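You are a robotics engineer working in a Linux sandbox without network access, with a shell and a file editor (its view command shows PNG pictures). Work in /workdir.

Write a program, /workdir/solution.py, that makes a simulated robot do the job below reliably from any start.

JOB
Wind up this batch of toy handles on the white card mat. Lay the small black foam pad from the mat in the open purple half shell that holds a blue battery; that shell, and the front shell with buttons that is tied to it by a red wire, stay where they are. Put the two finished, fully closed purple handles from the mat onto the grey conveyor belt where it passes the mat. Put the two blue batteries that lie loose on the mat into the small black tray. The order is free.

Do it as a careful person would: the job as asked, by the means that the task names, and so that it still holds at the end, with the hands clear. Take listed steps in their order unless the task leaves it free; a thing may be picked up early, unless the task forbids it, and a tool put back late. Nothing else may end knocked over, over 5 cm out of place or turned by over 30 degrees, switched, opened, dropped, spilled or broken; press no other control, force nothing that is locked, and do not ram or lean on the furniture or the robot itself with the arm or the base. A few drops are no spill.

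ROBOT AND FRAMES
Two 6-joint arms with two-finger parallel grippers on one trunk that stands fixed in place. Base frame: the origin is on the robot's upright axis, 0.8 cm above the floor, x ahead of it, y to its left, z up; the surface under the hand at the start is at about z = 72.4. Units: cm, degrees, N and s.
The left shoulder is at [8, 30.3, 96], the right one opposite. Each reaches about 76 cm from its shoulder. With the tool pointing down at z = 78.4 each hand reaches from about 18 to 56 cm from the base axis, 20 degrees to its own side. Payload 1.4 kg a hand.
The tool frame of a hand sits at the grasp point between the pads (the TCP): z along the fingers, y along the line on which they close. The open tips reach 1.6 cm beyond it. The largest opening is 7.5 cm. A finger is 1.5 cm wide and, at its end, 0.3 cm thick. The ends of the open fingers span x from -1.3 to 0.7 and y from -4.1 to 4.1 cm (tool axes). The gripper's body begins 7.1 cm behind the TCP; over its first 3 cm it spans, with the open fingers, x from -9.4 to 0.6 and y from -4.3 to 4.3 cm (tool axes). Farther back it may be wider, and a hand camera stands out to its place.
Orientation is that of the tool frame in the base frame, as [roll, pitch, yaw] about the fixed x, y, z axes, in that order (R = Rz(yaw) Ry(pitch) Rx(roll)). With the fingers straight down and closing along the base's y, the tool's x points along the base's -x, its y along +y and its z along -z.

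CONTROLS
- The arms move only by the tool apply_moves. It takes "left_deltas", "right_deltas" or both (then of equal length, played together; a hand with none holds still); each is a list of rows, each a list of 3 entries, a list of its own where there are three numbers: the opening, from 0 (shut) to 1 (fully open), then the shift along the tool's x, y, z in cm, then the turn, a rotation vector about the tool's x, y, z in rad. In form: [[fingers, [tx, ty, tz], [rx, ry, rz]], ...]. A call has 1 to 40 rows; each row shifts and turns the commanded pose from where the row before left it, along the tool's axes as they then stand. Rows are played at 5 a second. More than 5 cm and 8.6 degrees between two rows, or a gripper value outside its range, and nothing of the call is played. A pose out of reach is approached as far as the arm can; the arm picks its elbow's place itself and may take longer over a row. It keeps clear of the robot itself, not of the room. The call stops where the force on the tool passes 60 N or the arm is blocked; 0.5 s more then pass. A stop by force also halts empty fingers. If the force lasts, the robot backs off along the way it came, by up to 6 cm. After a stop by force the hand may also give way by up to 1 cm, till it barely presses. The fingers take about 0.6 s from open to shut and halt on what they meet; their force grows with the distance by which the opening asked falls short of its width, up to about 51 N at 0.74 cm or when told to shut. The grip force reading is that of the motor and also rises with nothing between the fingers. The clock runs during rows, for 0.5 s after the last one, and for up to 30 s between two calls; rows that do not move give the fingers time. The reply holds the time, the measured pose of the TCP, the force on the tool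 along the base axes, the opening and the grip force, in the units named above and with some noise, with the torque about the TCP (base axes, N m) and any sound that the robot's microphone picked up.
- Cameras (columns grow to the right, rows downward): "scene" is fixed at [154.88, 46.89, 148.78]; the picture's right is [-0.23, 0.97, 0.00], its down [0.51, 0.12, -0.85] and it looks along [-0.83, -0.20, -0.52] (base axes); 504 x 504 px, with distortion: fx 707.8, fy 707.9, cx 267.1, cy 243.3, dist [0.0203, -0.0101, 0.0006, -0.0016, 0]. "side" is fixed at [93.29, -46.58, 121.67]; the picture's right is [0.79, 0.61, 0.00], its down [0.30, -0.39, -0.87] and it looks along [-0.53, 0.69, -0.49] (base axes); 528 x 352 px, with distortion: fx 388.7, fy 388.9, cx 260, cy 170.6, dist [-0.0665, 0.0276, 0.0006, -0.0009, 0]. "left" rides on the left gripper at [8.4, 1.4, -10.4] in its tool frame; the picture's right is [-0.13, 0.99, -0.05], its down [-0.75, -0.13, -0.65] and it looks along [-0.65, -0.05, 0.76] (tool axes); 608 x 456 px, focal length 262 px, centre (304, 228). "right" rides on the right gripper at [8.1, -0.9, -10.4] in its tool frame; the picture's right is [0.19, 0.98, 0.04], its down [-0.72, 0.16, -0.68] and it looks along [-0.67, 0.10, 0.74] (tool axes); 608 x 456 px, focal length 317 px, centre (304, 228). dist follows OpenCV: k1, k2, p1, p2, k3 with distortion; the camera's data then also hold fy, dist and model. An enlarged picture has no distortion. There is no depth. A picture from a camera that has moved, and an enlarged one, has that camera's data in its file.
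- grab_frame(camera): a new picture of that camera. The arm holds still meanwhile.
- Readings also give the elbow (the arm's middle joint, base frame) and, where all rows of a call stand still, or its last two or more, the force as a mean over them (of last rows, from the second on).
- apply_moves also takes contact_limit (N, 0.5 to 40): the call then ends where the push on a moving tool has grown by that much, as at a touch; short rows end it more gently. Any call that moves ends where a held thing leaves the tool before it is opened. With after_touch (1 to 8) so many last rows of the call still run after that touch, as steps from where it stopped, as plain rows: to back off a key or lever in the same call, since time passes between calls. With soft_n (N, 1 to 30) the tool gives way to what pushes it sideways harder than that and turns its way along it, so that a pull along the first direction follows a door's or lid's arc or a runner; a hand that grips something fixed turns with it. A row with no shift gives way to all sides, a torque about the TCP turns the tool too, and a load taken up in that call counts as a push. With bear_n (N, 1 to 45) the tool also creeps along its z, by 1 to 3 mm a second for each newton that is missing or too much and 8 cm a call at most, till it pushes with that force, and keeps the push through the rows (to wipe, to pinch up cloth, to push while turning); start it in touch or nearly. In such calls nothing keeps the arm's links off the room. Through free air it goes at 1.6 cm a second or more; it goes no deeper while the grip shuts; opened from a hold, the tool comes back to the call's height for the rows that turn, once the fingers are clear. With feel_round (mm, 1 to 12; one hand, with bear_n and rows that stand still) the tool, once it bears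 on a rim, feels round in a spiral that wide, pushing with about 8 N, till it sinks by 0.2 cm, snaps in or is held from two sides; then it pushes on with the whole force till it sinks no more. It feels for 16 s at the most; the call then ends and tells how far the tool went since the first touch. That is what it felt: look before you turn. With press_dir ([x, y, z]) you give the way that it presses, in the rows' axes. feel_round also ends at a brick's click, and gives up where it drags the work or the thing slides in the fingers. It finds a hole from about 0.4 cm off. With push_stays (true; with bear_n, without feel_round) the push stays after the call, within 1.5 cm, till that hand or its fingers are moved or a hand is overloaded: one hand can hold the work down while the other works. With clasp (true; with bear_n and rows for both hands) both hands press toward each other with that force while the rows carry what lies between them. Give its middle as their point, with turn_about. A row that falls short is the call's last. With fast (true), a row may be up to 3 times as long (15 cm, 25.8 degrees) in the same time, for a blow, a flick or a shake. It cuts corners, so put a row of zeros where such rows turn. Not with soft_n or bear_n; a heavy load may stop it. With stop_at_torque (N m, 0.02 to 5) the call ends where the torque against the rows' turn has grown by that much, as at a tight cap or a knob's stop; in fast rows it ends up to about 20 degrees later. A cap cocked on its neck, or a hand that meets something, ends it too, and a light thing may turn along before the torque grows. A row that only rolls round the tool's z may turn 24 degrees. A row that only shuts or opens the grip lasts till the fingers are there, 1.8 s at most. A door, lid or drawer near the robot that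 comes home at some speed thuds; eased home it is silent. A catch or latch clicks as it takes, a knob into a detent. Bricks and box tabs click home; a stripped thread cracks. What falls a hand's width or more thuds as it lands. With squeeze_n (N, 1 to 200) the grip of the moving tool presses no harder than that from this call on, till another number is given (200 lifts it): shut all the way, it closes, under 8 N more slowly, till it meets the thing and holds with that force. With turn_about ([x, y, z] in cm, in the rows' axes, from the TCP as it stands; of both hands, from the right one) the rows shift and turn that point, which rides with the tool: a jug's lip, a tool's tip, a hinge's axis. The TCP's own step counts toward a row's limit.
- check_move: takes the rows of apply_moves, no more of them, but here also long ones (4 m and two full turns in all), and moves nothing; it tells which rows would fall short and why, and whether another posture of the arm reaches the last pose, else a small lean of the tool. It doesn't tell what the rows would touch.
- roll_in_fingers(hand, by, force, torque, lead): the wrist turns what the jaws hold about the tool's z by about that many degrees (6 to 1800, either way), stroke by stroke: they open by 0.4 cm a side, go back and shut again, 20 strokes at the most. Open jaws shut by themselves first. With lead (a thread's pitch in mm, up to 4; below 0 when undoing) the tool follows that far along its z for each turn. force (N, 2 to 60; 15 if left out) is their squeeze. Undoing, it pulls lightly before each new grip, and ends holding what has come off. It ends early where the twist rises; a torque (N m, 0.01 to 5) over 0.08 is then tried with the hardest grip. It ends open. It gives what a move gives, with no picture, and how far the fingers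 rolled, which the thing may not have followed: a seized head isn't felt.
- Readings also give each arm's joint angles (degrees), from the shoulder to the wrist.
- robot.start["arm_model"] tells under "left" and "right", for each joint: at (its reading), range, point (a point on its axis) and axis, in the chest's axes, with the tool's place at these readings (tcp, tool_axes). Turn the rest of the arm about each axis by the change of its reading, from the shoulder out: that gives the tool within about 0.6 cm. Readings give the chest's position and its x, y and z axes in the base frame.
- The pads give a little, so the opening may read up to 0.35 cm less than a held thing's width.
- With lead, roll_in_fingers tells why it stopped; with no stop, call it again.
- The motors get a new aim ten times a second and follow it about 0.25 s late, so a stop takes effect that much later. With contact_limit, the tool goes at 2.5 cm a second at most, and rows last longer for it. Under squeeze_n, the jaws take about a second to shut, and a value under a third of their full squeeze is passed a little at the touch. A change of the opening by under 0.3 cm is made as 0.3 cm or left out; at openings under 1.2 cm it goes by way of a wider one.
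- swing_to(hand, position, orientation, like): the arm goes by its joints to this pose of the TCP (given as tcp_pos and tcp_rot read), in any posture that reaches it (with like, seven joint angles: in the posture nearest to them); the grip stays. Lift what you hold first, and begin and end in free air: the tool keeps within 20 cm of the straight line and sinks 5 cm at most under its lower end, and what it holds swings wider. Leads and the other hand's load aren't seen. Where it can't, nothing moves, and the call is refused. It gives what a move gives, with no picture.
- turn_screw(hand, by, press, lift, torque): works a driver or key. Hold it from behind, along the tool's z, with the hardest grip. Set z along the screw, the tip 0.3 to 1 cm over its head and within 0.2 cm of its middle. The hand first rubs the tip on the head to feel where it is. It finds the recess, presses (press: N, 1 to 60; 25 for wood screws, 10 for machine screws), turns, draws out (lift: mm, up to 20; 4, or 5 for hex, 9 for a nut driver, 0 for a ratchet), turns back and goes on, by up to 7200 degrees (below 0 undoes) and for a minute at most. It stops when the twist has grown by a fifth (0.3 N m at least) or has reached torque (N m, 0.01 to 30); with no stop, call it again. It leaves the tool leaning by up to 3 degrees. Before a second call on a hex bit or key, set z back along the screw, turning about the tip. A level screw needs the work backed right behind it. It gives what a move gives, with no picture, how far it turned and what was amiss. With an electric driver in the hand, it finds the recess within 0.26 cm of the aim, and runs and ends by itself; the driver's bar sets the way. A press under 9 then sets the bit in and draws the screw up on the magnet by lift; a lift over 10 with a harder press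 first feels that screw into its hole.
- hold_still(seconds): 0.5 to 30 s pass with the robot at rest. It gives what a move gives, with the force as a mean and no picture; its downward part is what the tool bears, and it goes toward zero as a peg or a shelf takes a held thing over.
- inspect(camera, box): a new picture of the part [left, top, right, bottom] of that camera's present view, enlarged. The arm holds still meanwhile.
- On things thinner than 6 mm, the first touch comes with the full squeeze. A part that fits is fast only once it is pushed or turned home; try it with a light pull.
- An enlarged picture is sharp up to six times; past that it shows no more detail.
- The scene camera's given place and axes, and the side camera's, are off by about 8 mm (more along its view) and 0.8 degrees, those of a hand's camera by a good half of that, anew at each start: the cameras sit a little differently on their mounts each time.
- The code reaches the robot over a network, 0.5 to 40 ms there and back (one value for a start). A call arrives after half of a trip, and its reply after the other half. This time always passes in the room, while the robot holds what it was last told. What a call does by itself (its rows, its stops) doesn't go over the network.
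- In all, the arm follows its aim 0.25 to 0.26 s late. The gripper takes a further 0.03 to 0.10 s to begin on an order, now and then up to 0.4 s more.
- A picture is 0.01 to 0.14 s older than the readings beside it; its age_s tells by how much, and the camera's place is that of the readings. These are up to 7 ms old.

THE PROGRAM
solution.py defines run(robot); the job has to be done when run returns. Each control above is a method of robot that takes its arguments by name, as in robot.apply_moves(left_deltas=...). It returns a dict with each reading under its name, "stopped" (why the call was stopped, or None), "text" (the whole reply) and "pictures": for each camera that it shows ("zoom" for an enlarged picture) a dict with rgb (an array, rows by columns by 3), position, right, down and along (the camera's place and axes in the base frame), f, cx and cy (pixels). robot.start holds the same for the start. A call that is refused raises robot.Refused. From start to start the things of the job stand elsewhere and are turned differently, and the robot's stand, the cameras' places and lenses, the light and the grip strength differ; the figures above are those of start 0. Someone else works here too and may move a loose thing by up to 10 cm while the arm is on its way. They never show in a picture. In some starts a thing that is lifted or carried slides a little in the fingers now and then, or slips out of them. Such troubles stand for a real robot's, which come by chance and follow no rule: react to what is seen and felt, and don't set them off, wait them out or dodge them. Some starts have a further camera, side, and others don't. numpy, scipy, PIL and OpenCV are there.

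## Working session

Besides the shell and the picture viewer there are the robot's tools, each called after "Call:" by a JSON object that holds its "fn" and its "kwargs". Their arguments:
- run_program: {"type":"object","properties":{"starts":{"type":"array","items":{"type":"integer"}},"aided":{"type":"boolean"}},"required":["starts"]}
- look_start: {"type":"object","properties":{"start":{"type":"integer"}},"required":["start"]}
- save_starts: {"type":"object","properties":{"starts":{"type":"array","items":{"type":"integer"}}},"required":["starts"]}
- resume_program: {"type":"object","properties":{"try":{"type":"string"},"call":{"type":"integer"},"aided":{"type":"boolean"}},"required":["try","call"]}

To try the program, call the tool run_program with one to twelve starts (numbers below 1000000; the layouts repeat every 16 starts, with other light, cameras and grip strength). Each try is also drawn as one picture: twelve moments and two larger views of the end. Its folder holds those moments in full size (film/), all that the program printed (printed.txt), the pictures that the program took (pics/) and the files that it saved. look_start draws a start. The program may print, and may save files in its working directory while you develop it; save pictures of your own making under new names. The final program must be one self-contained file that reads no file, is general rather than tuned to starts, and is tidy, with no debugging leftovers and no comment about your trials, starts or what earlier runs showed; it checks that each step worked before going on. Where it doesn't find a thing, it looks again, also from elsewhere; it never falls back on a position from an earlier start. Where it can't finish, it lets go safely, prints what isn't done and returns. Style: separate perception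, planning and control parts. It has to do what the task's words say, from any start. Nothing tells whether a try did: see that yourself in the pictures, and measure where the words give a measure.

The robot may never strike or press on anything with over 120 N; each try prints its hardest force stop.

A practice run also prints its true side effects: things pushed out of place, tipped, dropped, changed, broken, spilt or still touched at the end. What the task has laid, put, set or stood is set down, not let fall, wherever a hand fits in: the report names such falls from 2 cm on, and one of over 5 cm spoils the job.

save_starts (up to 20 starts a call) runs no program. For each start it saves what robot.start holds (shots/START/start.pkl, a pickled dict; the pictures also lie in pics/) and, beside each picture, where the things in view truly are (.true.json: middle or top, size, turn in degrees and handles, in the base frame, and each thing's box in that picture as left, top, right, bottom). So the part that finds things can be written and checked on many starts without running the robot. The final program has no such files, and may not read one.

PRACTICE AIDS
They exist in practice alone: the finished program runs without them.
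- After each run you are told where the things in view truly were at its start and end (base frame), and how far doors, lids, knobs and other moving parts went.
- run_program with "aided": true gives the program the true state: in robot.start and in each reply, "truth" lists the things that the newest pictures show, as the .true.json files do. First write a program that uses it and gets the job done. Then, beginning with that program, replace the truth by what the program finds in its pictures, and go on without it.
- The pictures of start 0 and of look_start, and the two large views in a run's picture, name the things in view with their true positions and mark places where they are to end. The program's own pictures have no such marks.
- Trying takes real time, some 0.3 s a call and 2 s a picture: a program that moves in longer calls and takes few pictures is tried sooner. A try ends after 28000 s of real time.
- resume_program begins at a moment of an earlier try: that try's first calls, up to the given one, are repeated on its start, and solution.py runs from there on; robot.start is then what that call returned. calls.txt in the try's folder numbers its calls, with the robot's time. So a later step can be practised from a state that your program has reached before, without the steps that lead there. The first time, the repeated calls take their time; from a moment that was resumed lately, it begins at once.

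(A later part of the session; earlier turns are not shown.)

```bash
cd /workdir && cat src/d_things.py
```

```text
# ======================================================================================
# Perception: the things of the job
# ======================================================================================

def rings(sections, arc=(0, 360)):
    """Points on a round body.  A section is its place along the axis, height and radius."""
    angles = np.radians(np.arange(arc[0], arc[1] + 1, 30))
    return np.array([[along, radius * np.cos(angle), height + radius * np.sin(angle)]
                     for along, height, radius in sections for angle in angles])


def slab(length, width, height):
    return np.stack(combinations([-length / 2, length / 2], [-width / 2, width / 2], [height]), -1)


def blue_evidence(colours, scale):
    """Blue, and the glare on it: what lies between blue parts and is lighter than they are."""
    blue, radius = colours.blue, 0.55 * scale
    lighter = colours.grey * blurred(blue, radius) > blurred(colours.grey * blue, radius)
    glare = spread(spread(blue, radius), -radius) & lighter
    return np.select([blue, glare], [1.0, 0.5], colours.purple - 1.0)


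def purple_evidence(colours, _):
    body = ndimage.binary_fill_holes(spread(spread(colours.purple, 1), -1))
    return np.where(body, 1.0, colours.blue - 1.0)


def black_evidence(colours, _):
    tint = np.maximum(np.abs(colours.greenish) / 0.075, np.abs(colours.bluish) / 0.25)
    return np.clip(np.minimum(2 - 2 * tint, (125 - colours.grey) / 20), -1, 1)


def tray_evidence(colours, scale):
    return np.where(colours.blue, 0.5, black_evidence(colours, scale))


def belt_evidence(colours, scale):
    grey = ((colours.cool + colours.bluish > 0.08) & (colours.bluish > 0) & (colours.bluish < 0.25)
            & (colours.grey > 65))
    return np.where(grey, 1.0, spread(colours.purple, 0.7 * scale) - 1.0)


@dataclass(eq=False)
class Kind:
    """A kind of thing: the corners of its shape, and which colours speak for it (1)
    or against it (-1)."""
    name: str
    shape: np.ndarray
    evidence: object = None

    def placed(self, centre, yaw, scale):
        return Thing(centre, yaw, *scale * np.ptp(self.shape, axis=0), self)


@dataclass(eq=False)
class Thing(Box):
    kind: Kind = None

    def points(self):
        scale = [self.length, self.width, self.height] / np.ptp(self.kind.shape, axis=0)
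        return self.at(*(self.kind.shape * scale).T)

    def moved(self, along, across, swing):
        """Shifted, and turned so that its ends swing by that much."""
        return replace(self, centre=self.at(along, across), yaw=self.yaw + 2 * swing / self.length)


BODY = [(-8.2, 1.15, 1.15), (3.9, 1.75, 1.75), (8.2, 1.95, 1.15)]
HANDLE = Kind("handle", rings(BODY), purple_evidence)
OPEN_SHELL = Kind("open shell", rings(BODY, (180, 360)), purple_evidence)
FRONT_SHELL = Kind("front shell", rings([(x, 0, r + 0.1) for x, _, r in BODY], (0, 180)),
                   purple_evidence)
BATTERY = Kind("battery", rings([(-2.4, 0.65, 0.65), (2.4, 0.65, 0.65)]), blue_evidence)
TRAY = Kind("tray", np.vstack([slab(10.6, 4.8, 0), slab(11.9, 6.0, 1.6)]), tray_evidence)
PAD = Kind("foam pad", np.vstack([slab(3.3, 1.3, 0), slab(3.3, 1.3, 1.0)]), black_evidence)
HAMMER_HEAD = Kind("hammer's head", np.vstack([slab(10.5, 4.6, 0), slab(10.5, 4.6, 3.7)]))
HAMMER_SHAFT = Kind("hammer's shaft", np.vstack([slab(24, 4.2, 0), slab(24, 4.2, 3.4)]))
PAD_SEAT = 0.5          # height of the ribs in the open shell, as a share of its own


class Silhouettes:
    """What several views say about one kind of thing near one place."""

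    def __init__(self, views, white, thing, others=()):
        self.raster = Raster(Box(thing.centre, thing.yaw + np.pi / 2, thing.width, thing.length)
                             .grown(2.5 + 1.5 * thing.height), 10)
        self.layers = []
        for view in views:
            camera = view.pose[:3, 3]
            colours = Colours(*view.flat(self.raster), white)
            seen = np.uint8(colours.seen & steep(view, self.raster))
            evidence = np.float32(thing.kind.evidence(colours, self.raster.scale))
            for other in others:
                outline = self.raster.cast(camera, other.points())
                if other.kind is thing.kind:
                    fill_hull(evidence, outline, -0.3)
                elif other.distance(thing.centre) > 0 or other.length < thing.length:
                    fill_hull(seen, outline, 0)
            maps = np.stack([evidence * seen, seen, np.ones_like(seen)], -1)
            if seen.any():
                self.layers.append((camera, np.float32(np.cumsum(maps, axis=1) - maps / 2)))

    def sums(self, thing):
        """For each view: the evidence, the seen area and the whole area in the thing's outline."""
        sums, points = np.zeros((len(self.layers), 3)), thing.points()
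        for k, (camera, table) in enumerate(self.layers):
            hull = cv2.convexHull(np.float32(self.raster.cast(camera, points)))[:, 0]
            edges = np.roll(hull, -1, axis=0) - hull
            places = hull[:, None] + edges[:, None] * (np.arange(24)[:, None] + 0.5) / 24
            sums[k] = edges[:, 1] @ sample(table, np.clip(places, 0, np.array(self.raster.size) - 1)).mean(1)
        return sums / self.raster.scale ** 2

    def evidence(self, thing):
        return self.sums(thing)[:, 0].sum()

    def support(self, thing):
        """The share of the thing's seen outline that has its colour, and how many views'
        worth of it is seen."""
        evidence, seen, area = self.sums(thing).T
        return 0.5 + 0.5 * evidence.sum() / max(seen.sum(), 1.0), (seen / np.maximum(area, 1)).sum()

    def fitted(self, thing, give=0.0):
        """The thing where it fits best; its size may give by that share."""
        def changed(x):
            scale = 1 + give * np.tanh(x[3:].sum())
            return replace(thing.moved(*2.5 * np.tanh(x[:3] / 2.5)), length=scale * thing.length,
                           width=scale * thing.width, height=scale * thing.height)

        return changed(climbed(lambda x: self.evidence(changed(x)) - 0.1 * x @ x,
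                               [0.5] * (4 if give else 3), 0.02))

    def best_fit(self, guesses):
        return max((self.fitted(guess, 0.08) for guess in guesses), key=self.evidence)


class PadEdges:
    """The pad is as black as the print that it may lie on, so it is known by its sharp
    edges with plain, dark faces between them."""

    EDGES = np.array([(a, a | bit) for a in range(8) for bit in (1, 2, 4) if not a & bit])

    def __init__(self, views, pad, reach):
        self.raster, self.reach = Raster(Box(pad.centre, 0.0, 12, 12), 20), reach
        distance = pad.distance(self.raster.points())
        near = distance < 1.5
        self.layers = []
        for view in views:
            rgb, seen = view.flat(self.raster)
            if (seen & steep(view, self.raster))[distance < 2 * reach - 0.9].mean() > 0.9:
                shade = np.log(rgb.max(-1) + 10)
                black = min(np.percentile(shade[near], 60),
                            np.log(0.4 * np.percentile(view.rgb[::8, ::8], 98) + 10))
                dark = blurred(np.minimum(shade, black + 0.5), 1.0)
                flaws = (np.tanh(np.hypot(*np.gradient(blurred(dark, 1.0))) / 0.03) ** 2
                         + 3 * np.clip((shade - black - 0.45) / 0.3, 0, 1))
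                self.layers.append((view.pose[:3, 3], dark, np.float32(flaws)))

    def scores(self, pad, shifts=np.zeros((1, 3)), gap=1.5):
        """How well the views show the pad, up to 1, at each of the shifts."""
        offsets = shifts[:, None, :2] * self.raster.scale
        edges = pad.corners()[self.EDGES]
        middles = pad.local(edges.mean(1)) - pad.height / 2 * UP
        along, across = combinations(np.linspace(-0.4, 0.4, 8), [-0.27, 0, 0.27])
        faces = pad.at(along * pad.length, across * pad.width, pad.height)
        sides, ends, flawed = np.zeros((3, len(shifts)))
        for camera, dark, flaws in self.layers:
            towards = pad.local(camera) - pad.height / 2 * UP - middles
            visible = (np.round(middles, 3) * towards > 0).any(1)
            long = np.ptp(self.EDGES[visible], axis=1) == 4
            first, last = self.raster.cast(camera, edges[visible]).transpose(1, 0, 2)[:, :, None]
            places = first + (last - first) * np.linspace(0.1, 0.9, 8)[:, None]
            normals = gap * unit(last - first)[..., ::-1] * [1, -1]
            one, other = (sample(dark, offsets + (places + side * normals).reshape(-1, 2))
                          for side in (1, -1))
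            steps = np.abs(np.tanh((one - other) / 0.07).reshape(len(shifts), -1, 8).mean(-1))
            sides += steps[:, long].mean(1)
            ends += np.average(steps, axis=1, weights=np.linalg.norm(last - first, axis=(1, 2)) * ~long)
            flawed += sample(flaws, offsets + self.raster.cast(camera, faces)).mean(1)
        return (np.minimum(sides, ends) - flawed) / max(len(self.layers), 1)

    def searched(self, pad, yaws):
        steps = np.arange(-self.reach, self.reach + 0.01, 0.12)
        shifts = np.stack(combinations(steps, steps, [0.0]), -1)
        scores = np.array([self.scores(replace(pad, yaw=yaw), shifts, 2.5) for yaw in yaws])
        yaw, shift = np.unravel_index(scores.argmax(), scores.shape)
        pad = replace(pad, centre=pad.centre + shifts[shift], yaw=yaws[yaw])

        def changed(x):
            return replace(pad.moved(*x[:3]), width=pad.width + 0.35 * np.tanh(3 * x[3]),
                           height=pad.height + 0.35 * np.tanh(3 * x[4]))

        pad = changed(climbed(lambda x: self.scores(changed(x))[0], [0.1] * 5, 0.01))
        return pad, self.scores(pad)[0]


class TrayRim:
    """In shadow the bench is as black as the tray, so the tray is placed by its rim:
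    a thin, lighter line."""

    def __init__(self, views, tray):
        self.raster = Raster(tray.grown(3.5).lifted_to(tray.centre[2] + tray.height), 12)
        self.layers = []
        for view in views:
            colours = Colours(*view.flat(self.raster))
            seen = colours.seen & ~colours.blue & steep(view, self.raster)
            ridge = cv2.morphologyEx(np.log(colours.grey), cv2.MORPH_TOPHAT, disc(4))
            maps = np.stack([np.clip(ridge / 0.15, 0, 1) * seen, seen], -1)
            self.layers.append((view.pose[:3, 3], blurred(maps, 1.0)))

    def sides(self, tray, shifts=np.zeros((1, 3))):
        """How much of each side shows as a line, and how much is seen, at each of the shifts."""
        corners = tray.grown(-0.1).corners()[[1, 3, 7, 5]]
        points = np.linspace(corners, np.roll(corners, -1, axis=0), 20)[2:-2].reshape(-1, 3)
        values = sum(sample(maps, self.raster.cast(camera, points + shifts[:, None]))
                     for camera, maps in self.layers)
        return values.reshape(len(shifts), -1, 4, 2).mean(1).transpose(2, 0, 1)

    def scores(self, tray, shifts):
        line, seen = self.sides(tray, shifts)
        return (line - 0.3 * seen).mean(1) - 0.02 * dot(shifts, shifts)

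    def fitted(self, tray):
        """The tray where its rim fits best, and how well that shows on all sides, up to 1."""
        steps = np.arange(-1.2, 1.21, 0.12)
        shifts = np.stack(combinations(steps, steps, steps[::2]), -1)
        turned = [replace(tray, yaw=tray.yaw + yaw) for yaw in np.arange(-6, 6.1, 1.5) * DEG]
        scores = np.array([self.scores(guess, shifts) for guess in turned])
        yaw, shift = np.unravel_index(scores.argmax(), scores.shape)
        found = replace(turned[yaw], centre=tray.centre + shifts[shift])
        line, seen = self.sides(found)
        share = min(line.sum() / max(seen.sum(), 1.0), 2 * ((line + 0.1) / (seen + 0.15)).min())
        return found.lifted_to(tray.centre[2]), share


def steep(view, raster):
    """Where a view looks down steeply enough to tell places."""
    return unit(view.pose[:3, 3] - raster.points())[..., 2] > 0.4


@dataclass
class Layout:
    """What lies where on the bench, and the places from which things have been taken."""
    mat: Box
    belt: Box
    things: list
    vacated: tuple = ()

    def all(self, kind):
        return [thing for thing in self.things if thing.kind is kind]

    def one(self, kind):
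        return next(iter(self.all(kind)), None)

    def without(self, gone):
        return replace(self, things=[thing for thing in self.things if thing is not gone],
                       vacated=(*self.vacated, gone))


class Finder:
    """Finds the things of the job in a set of located views."""

    def __init__(self, bench, views):
        self.mat, self.white, self.views = bench.mat, bench.white, views
        self.scale = bench.mat.width / MAT_WIDTH

    def layout(self):
        cells = {battery: self.shell_round(battery) for battery in self.batteries()}
        things = self.purple_things([shell for shell in cells.values() if shell])
        things += [battery for battery in cells
                   if not cells[battery] and all(other.distance(battery.centre) > 0 for other in things)]
        things += self.trays(things) + self.hammer_parts()
        things += self.laid_pads(things) or self.loose_pads(things)
        return Layout(self.mat, self.belt(), things)

    def tracked(self, thing, others):
        """The thing as the views show it near its known place, or None if it isn't there."""
        if thing.kind is PAD and thing.centre[2] > self.mat.centre[2] + 0.1:
            return next(iter(self.laid_pads(others)), None)
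        if thing.kind is PAD:
            found, score = PadEdges(self.views, thing, 0.48).searched(thing, [thing.yaw])
            DBG('track pad', round(score, 2), thing.local(found.centre))
            return thing.put(found.pose) if score > 0.3 else None
        shown = Silhouettes(self.views, self.white, thing, others)
        if thing.kind is TRAY:
            found, share = TrayRim(self.views, thing).fitted(thing)
            DBG('track tray', round(share, 2), round(shown.support(found)[0], 2), thing.local(found.centre))
            return found if share > 0.52 and shown.support(found)[0] > 0.7 else None
        found = shown.fitted(thing)
        share, seen = shown.support(found)
        DBG('track', thing.kind.name, round(share, 2), round(seen, 2), thing.local(found.centre), round((found.yaw-thing.yaw)/DEG))
        moved = np.linalg.norm(found.corners() - thing.corners(), axis=1).max()
        return found if share > 0.35 and seen > 0.1 and moved < 2.0 else None

    def gone(self, thing, others):
        """Whether the views show the place of a thing, and too little of the thing there."""
        share, seen = Silhouettes(self.views, self.white, thing, others).support(thing)
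        return seen > 0.4 and share < 0.4

    def fused(self, raster, evidence):
        """The mean evidence of the views on a raster."""
        total, count = 0.0, 0.3
        for view in self.views:
            colours = Colours(*view.flat(raster), self.white)
            seen = colours.seen & steep(view, raster)
            total, count = total + evidence(colours, raster.scale) * seen, count + seen
        return total / count

    def candidates(self, kind, raster, evidence, allowed, least, count, layers=((0.0, 1.0),)):
        """Places where the evidence has the outline of a kind, the best first."""
        points, evidence, allowed = raster.points(), evidence.copy(), allowed.copy()
        model = kind.placed(self.mat.centre, 0.0, self.scale)
        size = (0.95 * model.length, 0.85 * model.width)
        for _ in range(count):
            box, score = best_box(raster, evidence, [size], np.arange(0, np.pi, min(1.4 / size[0], 0.3)),
                                  layers, allowed)
            DBG('cand', kind.name, round(score / size[0] / size[1], 2)) if kind in (TRAY, HAMMER_HEAD) else None
            if score < least * size[0] * size[1]:
                return
            yield replace(model, centre=box.lifted_to(self.mat.centre[2]).centre, yaw=box.yaw)
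            distance = box.distance(points)
            evidence[distance < 0.3], allowed[distance < 0.3] = evidence.min(), False

    def shell_round(self, battery):
        """The open shell that holds a battery, or None if the battery lies loose."""
        guesses = [OPEN_SHELL.placed(battery.at(along * self.scale), battery.yaw + half, self.scale)
                   for along, half in ((-1.1, 0), (1.1, np.pi))]
        shown = Silhouettes(self.views, self.white, guesses[0].moved(1.1, 0, 0))
        shell = shown.best_fit(guesses)
        DBG('shell?', round(shown.support(shell)[0], 2), shell.local(battery.centre))
        holds = shell.distance(battery.centre) < -0.25 * shell.width
        return shell if holds and shown.support(shell)[0] > 0.6 else None

    def purple_things(self, open_shells):
        """The open shell on the mat, the front shell beside it, and the handles."""
        zone = Box(self.mat.at(-4, -6, 1.3 * self.scale), self.mat.yaw,
                   self.mat.length + 10, self.mat.width + 28)
        raster = Raster(zone.grown(9), 3)
        points, evidence = raster.points(), self.fused(raster, purple_evidence)
        for shell in open_shells:
            evidence[shell.distance(points) < 0] = -1
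        bars = list(self.candidates(HANDLE, raster, evidence, zone.distance(points) < 0, 0.02, 6))
        for shell in sorted(open_shells, key=lambda shell: self.mat.distance(shell.centre))[:1]:
            front = min(bars, key=lambda bar: np.linalg.norm(bar.centre - shell.centre), default=None)
            if front is not None and np.linalg.norm(front.centre - shell.centre) < 8:
                bars[bars.index(front)] = FRONT_SHELL.placed(front.centre, front.yaw, self.scale)
            bars.append(OPEN_SHELL.placed(shell.centre, shell.yaw, self.scale))
        for k, bar in enumerate(bars):
            shown = Silhouettes(self.views, self.white, bar, bars[:k] + bars[k + 1:])
            halves = [0] if bar.kind is OPEN_SHELL else [0, np.pi]
            bars[k] = shown.best_fit(replace(bar, yaw=bar.yaw + half) for half in halves)
        return bars

    def confirmed(self, candidates, others):
        found = []
        for thing in candidates:
            shown = Silhouettes(self.views, self.white, thing, others + found)
            thing = shown.fitted(thing, 0.08)
            share, seen = shown.support(thing)
            if share > 0.65 and seen > 0.5:
                found.append(thing)
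        return found

    def batteries(self):
        raster = Raster(self.mat.grown(22).lifted_to(self.mat.centre[2] + 0.8), 4)
        allowed = self.mat.local(raster.points())[..., 0] < self.mat.length / 2
        evidence = self.fused(raster, blue_evidence)
        return self.confirmed(self.candidates(BATTERY, raster, evidence, allowed, 0.1, 6), [])

    def trays(self, others):
        """The black box that stands out from its surroundings on this side of the belt."""
        raster = Raster(self.mat.grown(30).lifted_to(self.mat.centre[2] + 1.0), 2)
        bench = Box(self.mat.at(-0.5 * self.mat.length, 2.0), self.mat.yaw, 44, self.mat.width)
        found = self.candidates(TRAY, raster, self.fused(raster, tray_evidence),
                                bench.distance(raster.points()) < 0, 0.7, 1,
                                ((0.0, 1.0), (1.0, 1.0), (2.3, -1.0)))
        trays = [TRAY.placed(tray.centre, tray.yaw, self.scale) for tray in self.confirmed(found, others)]
        return [TrayRim(self.views, tray).fitted(tray)[0] for tray in trays]

    def hammer_parts(self):
        """The hammer is in the way: a head with yellow tape, and a black shaft on the mat."""
        raster = Raster(self.mat.grown(12).lifted_to(self.mat.centre[2] + 2.2 * self.scale), 3)
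        distance = self.mat.distance(raster.points())
        yellow = blurred(self.fused(raster, lambda colours, _: colours.yellow), 2 * raster.scale)
        black = np.where(distance < 0, self.fused(raster, black_evidence), -1)
        yaws, reaches = np.arange(0, 360, 2) * DEG, self.scale * np.arange(9, 24)[:, None]
        for head in self.candidates(HAMMER_HEAD, raster, yellow, distance < 8, 0.03, 5):
            shafts = raster.sample(black, head.centre + heading(yaws)[:, None] * reaches).mean(1)
            yaw = yaws[shafts.argmax()]
            DBG('hammer', round(shafts.max(), 2))
            if shafts.max() > 0.45:
                return [replace(head, yaw=yaw + np.pi / 2),
                        HAMMER_SHAFT.placed(head.centre, yaw, self.scale).moved(13 * self.scale, 0, 0)]
        return []

    def laid_pads(self, others):
        """The pad in the open shell: a black stretch between its purple rims."""
        pads = []
        for shell in (thing for thing in others if thing.kind is OPEN_SHELL):
            pad = PAD.placed(shell.at(up=PAD_SEAT * shell.height), shell.yaw, self.scale)
            raster = Raster(Box(shell.at(up=0.72 * shell.height), shell.yaw,
                                0.85 * shell.length, 0.7 * pad.width), 10)
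            black = ndimage.uniform_filter1d(self.fused(raster, black_evidence).mean(0),
                                             int(8 * pad.length), mode="constant", cval=-1)
            DBG('laid pad', round(black.max(), 2), (black.argmax() - len(black) / 2) / 10)
            if black.max() > 0.2:
                pads.append(pad.moved((black.argmax() - len(black) / 2) / raster.scale, 0, 0))
        return pads

    def loose_pads(self, others):
        raster = Raster(self.mat.grown(-0.5).lifted_to(self.mat.centre[2] + 0.3), 6)

        def darkness(colours, _):
            """Small spots that are black on white, or blacker than the black print."""
            if colours.seen.sum() < 100:
                return 0.0
            shade = np.float32(np.log(colours.grey))
            white = np.percentile(shade[colours.seen], 97)
            black = np.median(np.append(shade[colours.seen & (shade < white - 0.7)], white - 1.3))
            on_white, on_black = (cv2.morphologyEx(np.minimum(shade, np.float32(most)),
                                                   cv2.MORPH_BLACKHAT, disc(9)) for most in (white, black))
            return np.clip(np.maximum((on_white - 0.9) / 0.3, on_black / 0.35), 0, 1)

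        allowed = np.ones(raster.size[::-1], bool)
        evidence = self.fused(raster, darkness)
        for other in others:
            evidence[other.distance(raster.points()) < 0.3 * other.height] = 0
        streaks = [next(box_sums(raster, evidence, yaw, [(11, 0.5)])) / 5.5
                   for yaw in np.arange(0, 180, 6) * DEG]
        evidence = np.maximum(evidence - 1.3 * np.max(streaks, axis=0), 0)
        fits = [PadEdges(self.views, pad, 1.2).searched(pad, np.arange(0, 180, 6) * DEG)
                for pad in self.candidates(PAD, raster, evidence, allowed, 0.01, 8)]
        return [pad for pad, score in sorted(fits, key=lambda fit: fit[1])[-1:] if score > 0.52]

    def belt(self):
        """The stretch of the belt along the mat, from its near edge on."""
        raster = Raster(self.mat.grown(16), 3)
        evidence = self.fused(raster, belt_evidence)
        along, across = combinations(np.linspace(-0.75, 0.5, 60) * self.mat.length,
                                     np.linspace(-2.75, 2.75, 12))
        edges = [Box(self.mat.at(0, -self.mat.width / 2 - gap), self.mat.yaw + skew, 0, 0)
                 for gap, skew in zip(*combinations(np.arange(-2, 10, 0.25), np.arange(-12, 13) * DEG))]
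        steps = [np.mean(raster.sample(evidence, edge.at(along, across)) * -np.sign(across))
                 for edge in edges]
        edge, width = edges[np.argmax(steps)], 0.7 * self.mat.width
        return Box(edge.at(0, -width / 2, -0.2), edge.yaw, self.mat.length, width) if max(steps) > 0.15 else None
```

```bash
cd /workdir && cat src/z_dev.py src/z_trouble.py; cat t15.py t41.py
```

```text
import pickle, time, traceback
np.set_printoptions(precision=2, suppress=True, linewidth=200)
_F = None
def DBG(*a):
    if _F: print(*a, file=_F, flush=True)
def _pack(r):
    r = dict(r); P = {}
    for c, p in (r.get('pictures') or {}).items():
        p = dict(p); p['png'] = cv2.imencode('.png', p.pop('rgb'))[1]; P[c] = p
    r['pictures'] = P
    return r
class _Rec:
    def __init__(self, robot):
        self.r, self.start, self.Refused = robot, robot.start, robot.Refused
        self.f = open('calls.pkl', 'wb'); pickle.dump(_pack(robot.start), self.f); self.n = 0
    def __getattr__(self, name):
        def call(**k):
            r = getattr(self.r, name)(**k); self.n += 1
            pickle.dump((name, k, _pack(r)), self.f); self.f.flush()
            return r
        return call
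def _wrap(cls, name, fn):
    old = getattr(cls, name)
    def new(self, *a, **k):
        r = old(self, *a, **k); fn(self, r, *a, **k); return r
    setattr(cls, name, new)
def _show(P, tr, L, *a):
    if tr is None: return DBG('PLAN none')
    g=tr.take.grip;a,a2=[np.arctan2(x.way_out[1],1)/DEG for x in(tr.take,tr.leave)];b=np.arcsin(np.clip(g[2,0]/np.cos(a*DEG),-1,1))/DEG;r=tr.leave.thing;H=holder_for(L,r.kind) or L.belt
    m=P.joints(tr.side,np.array([tr.take.tool(),tr.leave.tool()]))[1].min()/DEG;l=H.local(r.centre)
    if r.kind is HANDLE: l[1]=H.width/2-l[1]
    DBG(f"PLAN {r.kind.name} {tr.side} a{a:.0f}>{a2:.0f} b{b:.0f} span{tr.span.cost} m{m:.0f} @{l[0]:.1f},{l[1]:.1f},{wrapped(r.yaw-H.yaw,np.pi)/DEG:.0f} c{tr.cost:.1f} lift{(tr.path[0]-tr.take.tool())[2,3]:.1f}", tr.take.thing.centre, r.centre)
def _play(s, r, steps, **k):
    t = s.readings['text']; snd = [l for l in t.split('\n') if 'sound' in l.lower() or 'heard' in l.lower()]
    if r or snd: DBG(f'  #{s.robot.n} STOP' if r else f'  #{s.robot.n}', r, snd)
_wrap(Planner, 'transfer', _show)
_wrap(Arm, 'play', _play)
_wrap(Arm, 'move', lambda s, r, path, pace, **k: DBG(f'  #{s.robot.n} {s.side[0]} p{pace}', path[-1][:3, 3], 'err', difference(path[-1], s.pose)[:3], 'Fz', s.reading('contact_force')[2], 'w', s.reading('width'), 'pl', round(s.trail.play[1] / DEG, 2), 'sag', round(s.trail.sag[2], 2)))
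_wrap(Arm, 'shut', lambda s, r, *q: DBG(f'  #{s.robot.n} shut w', s.reading('width'), s.reading('gripper_force'), s.pose[:3, 3]))
_wrap(Arm, 'open', lambda s, r, q: DBG(f'  #{s.robot.n} open', round(q, 2), s.reading('width')))
_wrap(Job, 'sight', lambda s, r, arm: DBG(f'  #{s.robot.n} sight', len(r.rays), 'slack', arm.slack / np.repeat([1, DEG], 3)))
_wrap(Bench, 'adjust', lambda s, r, S: DBG('adjust', s.mat.centre, round(s.mat.width, 1), [len(x.rays) for x in S]))
_wrap(Finder, 'layout', lambda s, L: DBG('LAYOUT', ' '.join(f"{t.kind.name[:2]}{L.mat.local(t.centre)[:2].round(1).tolist()}{'*' if t.kind in WANTED and is_done(L, t) else ''}" for t in L.things), L.belt and L.mat.local(L.belt.at(0, L.belt.width / 2))))
def _bx(t): return None if t is None else (t.kind.name if isinstance(t, Thing) else None, t.centre, t.yaw, t.length, t.width, t.height)
def _dump(F, what, **k):
    V = [(cv2.imencode('.png', np.uint8(np.clip(v.rgb + 0.5, 0, 255)))[1], v.pose, v.lens, cv2.imencode('.png', np.uint8(v.usable > 0.99))[1]) for v in F.views]
    if _F: pickle.dump(dict(what=what, n=_R.n, mat=_bx(F.mat), white=F.white, views=V, **k), open('finder.pkl', 'ab'))
_wrap(Finder, 'layout', lambda s, L: _dump(s, 'layout', things=[_bx(t) for t in L.things], belt=_bx(L.belt)))
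_wrap(Finder, 'tracked', lambda s, r, thing, others: _dump(s, 'track', thing=_bx(thing), found=_bx(r), things=[_bx(t) for t in others]))
_run = run
def run(robot):
    global _F, _R
    _F = open('dbg.txt', 'w'); t = time.process_time()
    _R = _Rec(robot)
    try: _run(_R)
    except Exception: print(traceback.format_exc()[-900:])
    DBG('cpu', round(time.process_time() - t))
# dev only: falsify own beliefs / let go in mid-carry
_rng = np.random.default_rng()
_todo = {}
_old_transfer = Job.move_all
def _move_all(s, things):
    if not _todo:
        _todo.update(move=[BATTERY, TRAY, HANDLE, PAD] if MODE != 'slip' else [], slip=[BATTERY, HANDLE, PAD] if MODE != 'move' else [])
    for kind in _todo['move'][:1]:
        c = [t for t in s.layout.all(kind) if kind is TRAY or t in things]
        if c:
            t = c[_rng.integers(len(c))]
            for _ in range(200):
                u = replace(t, centre=t.centre + _rng.uniform(1.5, 8) * heading(_rng.uniform(0, 7)), yaw=t.yaw + _rng.normal() * 0.3)
                if clearance(s.layout.without(t), transform(u.pose, footprint(u))) > 1.5: break
            print('TEST belief', kind.name, t.local(u.centre)[:2]); t.centre, t.yaw = u.centre, u.yaw
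        _todo['move'].pop(0)
    _old_transfer(s, things)
Job.move_all = _move_all
_old_bring = Job.bring
def _bring(s, arm, tr):
    kind = tr.take.thing.kind
    if kind in _todo['slip'] and (s.missing(kind) == 1 or _rng.random() < .5):
        _todo['slip'].remove(kind); k = _rng.integers(3, 29)
        arm.go(tr.path[:1], 0.8, 0.6); arm.move(tr.path[1:k], 1.6)
        d = arm.command[:3, :3].T @ (1.6 * unit((tr.path[k + 1] - tr.path[k - 1])[:3, 3]))
        o = (waist(tr.take.thing) + 1) / 7.5; z = [0, 0, 0]
        arm.readings = s.robot.apply_moves(**{arm.side + '_deltas': [[o, d.tolist(), z], [o, (d / 2).tolist(), z], [o, z, z], [o, z, z], [o, z, z], [arm.opening / 7.5, z, z]]})
        arm.catch_up(np.array([arm.command, arm.command]))
        print('TEST let go', kind.name, k); raise Setback('test')
    _old_bring(s, arm, tr)
Job.bring = _bring
from tl import *
import sys,time,types
for f in ('a_geom','b_view','c_calib','d_things','e_plan','layouts'): exec(open(f'src/{f}.py').read())
def truelayout(s):
    c,y,k=truemat(s);L=LAY[s%16];mat=Box(c,y,49.3*k,32.2*k)
    if mat.pose[:2,1]@c[:2]>0: mat.yaw+=np.pi
    b=Box(np.array(L['belt'][0]),mat.yaw-2*DEG,mat.length,0.7*mat.width);b.centre=b.at(b.local(c)[0],L['belt'][2][1]/2+1.2-b.width/2)
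    K={'pad':PAD,'shell':OPEN_SHELL,'handle':HANDLE,'batt':BATTERY,'tray':TRAY}
    T=[K[n].placed(np.array([*p[:2],c[2]]),yaw*DEG,k) for n,p,yaw in L['items']]
    T.append(FRONT_SHELL.placed(T[1].at(-1*k,-4.2*k),T[1].yaw-4*DEG,k))
    T+=[HAMMER_HEAD.placed(mat.at(17.2*k,-17*k),mat.yaw,k),HAMMER_SHAFT.placed(mat.at(18.5*k,-4*k),mat.yaw+np.pi/2,k)]
    return Layout(mat,b,T)
def planner(s):
    st,_=load(s)
    return Planner({h:Eye(Kinematics(st['arm_model'][h],np.array(st['chest position'])),np.eye(4)) for h in('left','right')})
def show(P,L,tr):
    g=tr.take.grip;a,a2=[np.arctan2(x.way_out[1],1)/DEG for x in(tr.take,tr.leave)];b=np.arcsin(g[2,0]/np.cos(a*DEG))/DEG;r=tr.leave.thing;H=holder_for(L,r.kind) or L.belt
    m=P.joints(tr.side,np.array([tr.take.tool(),tr.leave.tool()]))[1].min()/DEG;l=H.local(r.centre)
    if r.kind is HANDLE: l[1]=H.width/2-l[1]
    lift=tr.path[0,2,3]-tr.take.tool()[2,3];p=tr.path[:,:2,3];bow=np.linalg.norm(p[15]-(p[0]+p[-1])/2)
    return f"{r.kind.name[0]}{tr.side[0]} a{a:.0f}"+(f">{a2:.0f}" if abs(a-a2)>1 else '')+f" b{b:.0f}"+(f' SPAN{tr.span.cost}' if tr.span.cost else '')+f" m{m:.0f} @{l[0]:.1f},{l[1]:.1f},{wrapped(r.yaw-H.yaw,np.pi)/DEG:.0f} l{lift:.1f}"+(f"~{bow:.0f}" if bow>1 else "")
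if __name__=='__main__':
  for s in map(int,sys.argv[1:]):
    L=truelayout(s);P=planner(s);o=[];t=time.time()
    for kind in(BATTERY,HANDLE,PAD):
        Q=sorted(L.all(kind),key=lambda t:L.mat.local(t.centre)[1])
        for i,th in enumerate(Q):
            tr=P.transfer(L,th,Q[1] if len(Q)>1 and i==0 else None,['left','right'])
            if tr is None: o.append('NONE');continue
            o.append(show(P,L,tr));L=L.without(th);L.things.append(tr.leave.thing)
    print(s,f't{time.time()-t:.0f}',' | '.join(o),flush=True)
# planner on layouts with one thing displaced at random (clear of the others)
from t15 import *
rng=np.random.default_rng(int(sys.argv[1]))
for it in range(int(sys.argv[2])):
    s=int(rng.integers(16));L=truelayout(s);P=planner(s);kind=[BATTERY,HANDLE,PAD][it%3];th=L.all(kind)[rng.integers(len(L.all(kind)))]
    for _ in range(5000):
        u=replace(th,centre=th.centre+rng.uniform(3,10)*heading(rng.uniform(0,7)),yaw=th.yaw+rng.normal()*.5)
        g=min(o.distance(transform(u.pose,footprint(u))).min() for o in L.without(th).things)
        if 0<g<(0.8 if it%2 else 99): break
    th.centre,th.yaw=u.centre,u.yaw;t=time.time()
    tr=P.transfer(L,th,None,['left','right'])
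    if tr is None or tr.cost>9: print(s,kind.name,L.mat.local(th.centre)[:2],'yaw%.0f'%(wrapped(th.yaw-L.mat.yaw,np.pi)/DEG),'gap%.1f'%g,'done' if is_done(L,th) else '','NONE' if tr is None else show(P,L,tr)+' c%.0f'%tr.cost,'t%.0f'%(time.time()-t),flush=True)
```

```bash
cd /workdir && export OMP_NUM_THREADS=1 OPENBLAS_NUM_THREADS=1; sed -i 's/waist(tr.take.thing)/tr.span.waist/' src/z_trouble.py; (python t15.py 0 1 2 3 4 5 6 7 > view/a.txt 2>&1 &  python t15.py 8 9 10 11 12 13 14 15 > view/b.txt 2>&1; wait); cat view/a.txt view/b.txt
```

```text
0 t25 bl a0 b-8 m33 @-2.1,-0.0,24 l3.0~2 | bl a0 b-8 m30 @2.1,-0.5,12 l3.0 | hl a8 b-24 m8 @9.9,10.0,-40 l2.5 | hl a12 b0 m7 @-7.9,6.8,0 l3.0 | fl a-0 b0 m27 @-4.7,0.0,0 l4.0
1 t26 br a0 b0 m7 @2.1,-0.0,-24 l3.0 | bl a0 b-8 m11 @-2.1,0.0,-24 l3.0 | hl a-12 b0 m7 @-13.9,5.2,0 l2.5 | hl a8 b0 m8 @6.0,6.8,0 l3.0 | fl a-0 b0 m16 @-4.7,0.0,0 l4.0
2 t22 br a-0 b0 m19 @-2.3,0.0,24 l3.0 | br a-0 b-8 m23 @2.3,-0.0,24 l3.0 | hl a24>38 b-8 m6 @4.3,6.9,0 l2.5 | hr a16>30 b-16 m7 @-15.1,6.9,0 l3.5 | fl a0 b0 m16 @-5.1,0.0,-0 l4.0
3 t24 bl a-0 b0 m13 @-2.1,-0.0,24 l3.0 | br a-0 b-8 m27 @2.1,0.0,24 l3.0 | hl a16 b0 m7 @5.8,11.7,15 l2.5 | hl a12 b-8 m9 @-5.8,6.7,-0 l3.0 | fl a-0 b0 m19 @-4.6,-0.0,0 l4.0
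4 t20 bl a-0 b-16 m14 @-2.4,-0.5,-12 l3.0 | bl a0 b-8 m15 @2.4,0.5,-12 l3.0 | hl a20>34 b0 m5 @4.5,7.0,0 l2.5~4 | hl a20>34 b0 m7 @-15.7,7.0,0 l3.5 | fl a0 b0 m17 @-5.3,-0.0,-0 l4.0
5 t24 br a-0 b-8 m23 @-2.1,0.0,24 l3.0 | br a0 b0 m34 @2.1,-0.0,24 l3.0 | hl a16>23 b-16 m6 @-13.8,6.7,0 l2.5 | hl a16 b8 m5 @5.9,8.8,-15 l3.0 | fl a-0 b0 m16 @-4.7,-0.0,0 l4.0
6 t23 br a-8 b-16 m13 @2.3,-0.0,24 l3.0 | br a0 b-8 m18 @-2.3,0.0,24 l3.0 | hr a20>41 b0 m6 @-17.3,6.9,0 l2.5 | hl a16>30 b-16 m9 @4.3,6.9,0 l3.5 | fl a0 b0 m23 @-5.1,0.0,0 l4.0
7 t20 bl a4 b-24 m12 @-2.4,-0.0,24 l3.0~9 | bl a-0 b-16 m19 @2.4,0.0,24 l3.0 | hl a20>34 b0 m7 @4.5,9.3,15 l2.5 | hl a-16>-30 b0 m6 @-13.5,5.4,0 l2.5~9 | fl a-0 b0 m26 @-5.3,-0.0,0 l4.0
8 t27 bl a4 b-8 m14 @-2.3,-0.0,-24 l3.0 | bl a-0 b-16 m13 @2.3,0.5,-12 l3.5 | hl a-16>-30 b-16 m8 @-15.4,7.0,-0 l2.5 | hl a-16>-23 b8 m8 @6.6,9.3,-15 l3.5 | fl a-0 b0 m22 @-5.2,0.0,0 l4.0
9 t27 br a-8 b0 m12 @-2.4,0.0,24 l3.0 | br a-0 b-16 m17 @2.4,-0.0,24 l3.0 | hl a-20>-27 b0 m6 @8.9,7.7,-15 l2.5 | hl a16>30 b16 m8 @-13.3,7.0,0 l3.5 | fl a-0 b0 m26 @-5.3,-0.0,0 l4.0
10 t25 br a0 b-8 m25 @2.1,-0.0,24 l3.0 | bl a0 b0 m14 @-2.1,0.0,24 l3.0 | hl a-8 b8 m6 @-13.6,6.7,0 l2.5 | hl a8 b0 m9 @5.8,8.8,-15 l3.0 | fl a-0 b0 m19 @-4.6,0.0,0 l4.0
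11 t19 br a-8 b8 m3 @-2.4,0.0,24 l3.0 | br a0 b-16 m17 @2.4,0.0,24 l3.0 | hr a-24>-45 b-8 m4 @-18.0,5.4,0 l2.5 | hl a-24>-52 b-16 m8 @2.3,3.6,0 l4.0~3 | fl a4 b-24 m12 @-5.3,0.0,-0 l4.0
12 t29 bl a8 b-16 m14 @-2.4,0.5,12 l3.0 | br a-0 b-16 m19 @2.4,-0.5,12 l3.0 | hl a-16>-30 b16 m7 @11.2,9.3,-15 l2.5 | hl a20>27 b16 m8 @-13.4,5.4,0 l3.5 | fl a-0 b0 m26 @-5.3,0.0,0 l4.0
13 t29 br a-4 b-24 m13 @2.9,-1.1,-0 l3.0 | br a-0 b-16 m15 @-1.7,0.0,24 l3.0 | hl a-24>-45 b0 m8 @-12.9,5.3,-0 l2.5 | hl a16>37 b-16 m9 @6.5,7.6,-15 l4.0 | fl a-0 b0 m10 @-5.1,-0.0,0 l4.0
14 t23 bl a-4 b-24 m10 @-2.4,-0.0,-24 l3.0 | br a0 b-24 m14 @2.4,0.0,-24 l3.0 | hl a-24>-38 b0 m10 @6.7,7.0,0 l2.5 | hl a-24>-38 b16 m8 @-15.7,5.4,0 l3.5~3 | fl a-0 b0 m21 @-5.3,0.0,0 l4.0
15 t26 bl a-0 b-16 m7 @-2.4,0.0,-24 l3.0 | br a0 b-8 m17 @2.4,-0.0,-24 l3.0 | hl a-16>-23 b8 m8 @-15.6,7.0,0 l2.5 | hl a16>23 b8 m9 @6.7,9.3,-15 l3.5 | fl a-0 b0 m28 @-5.3,0.0,0 l4.0
```

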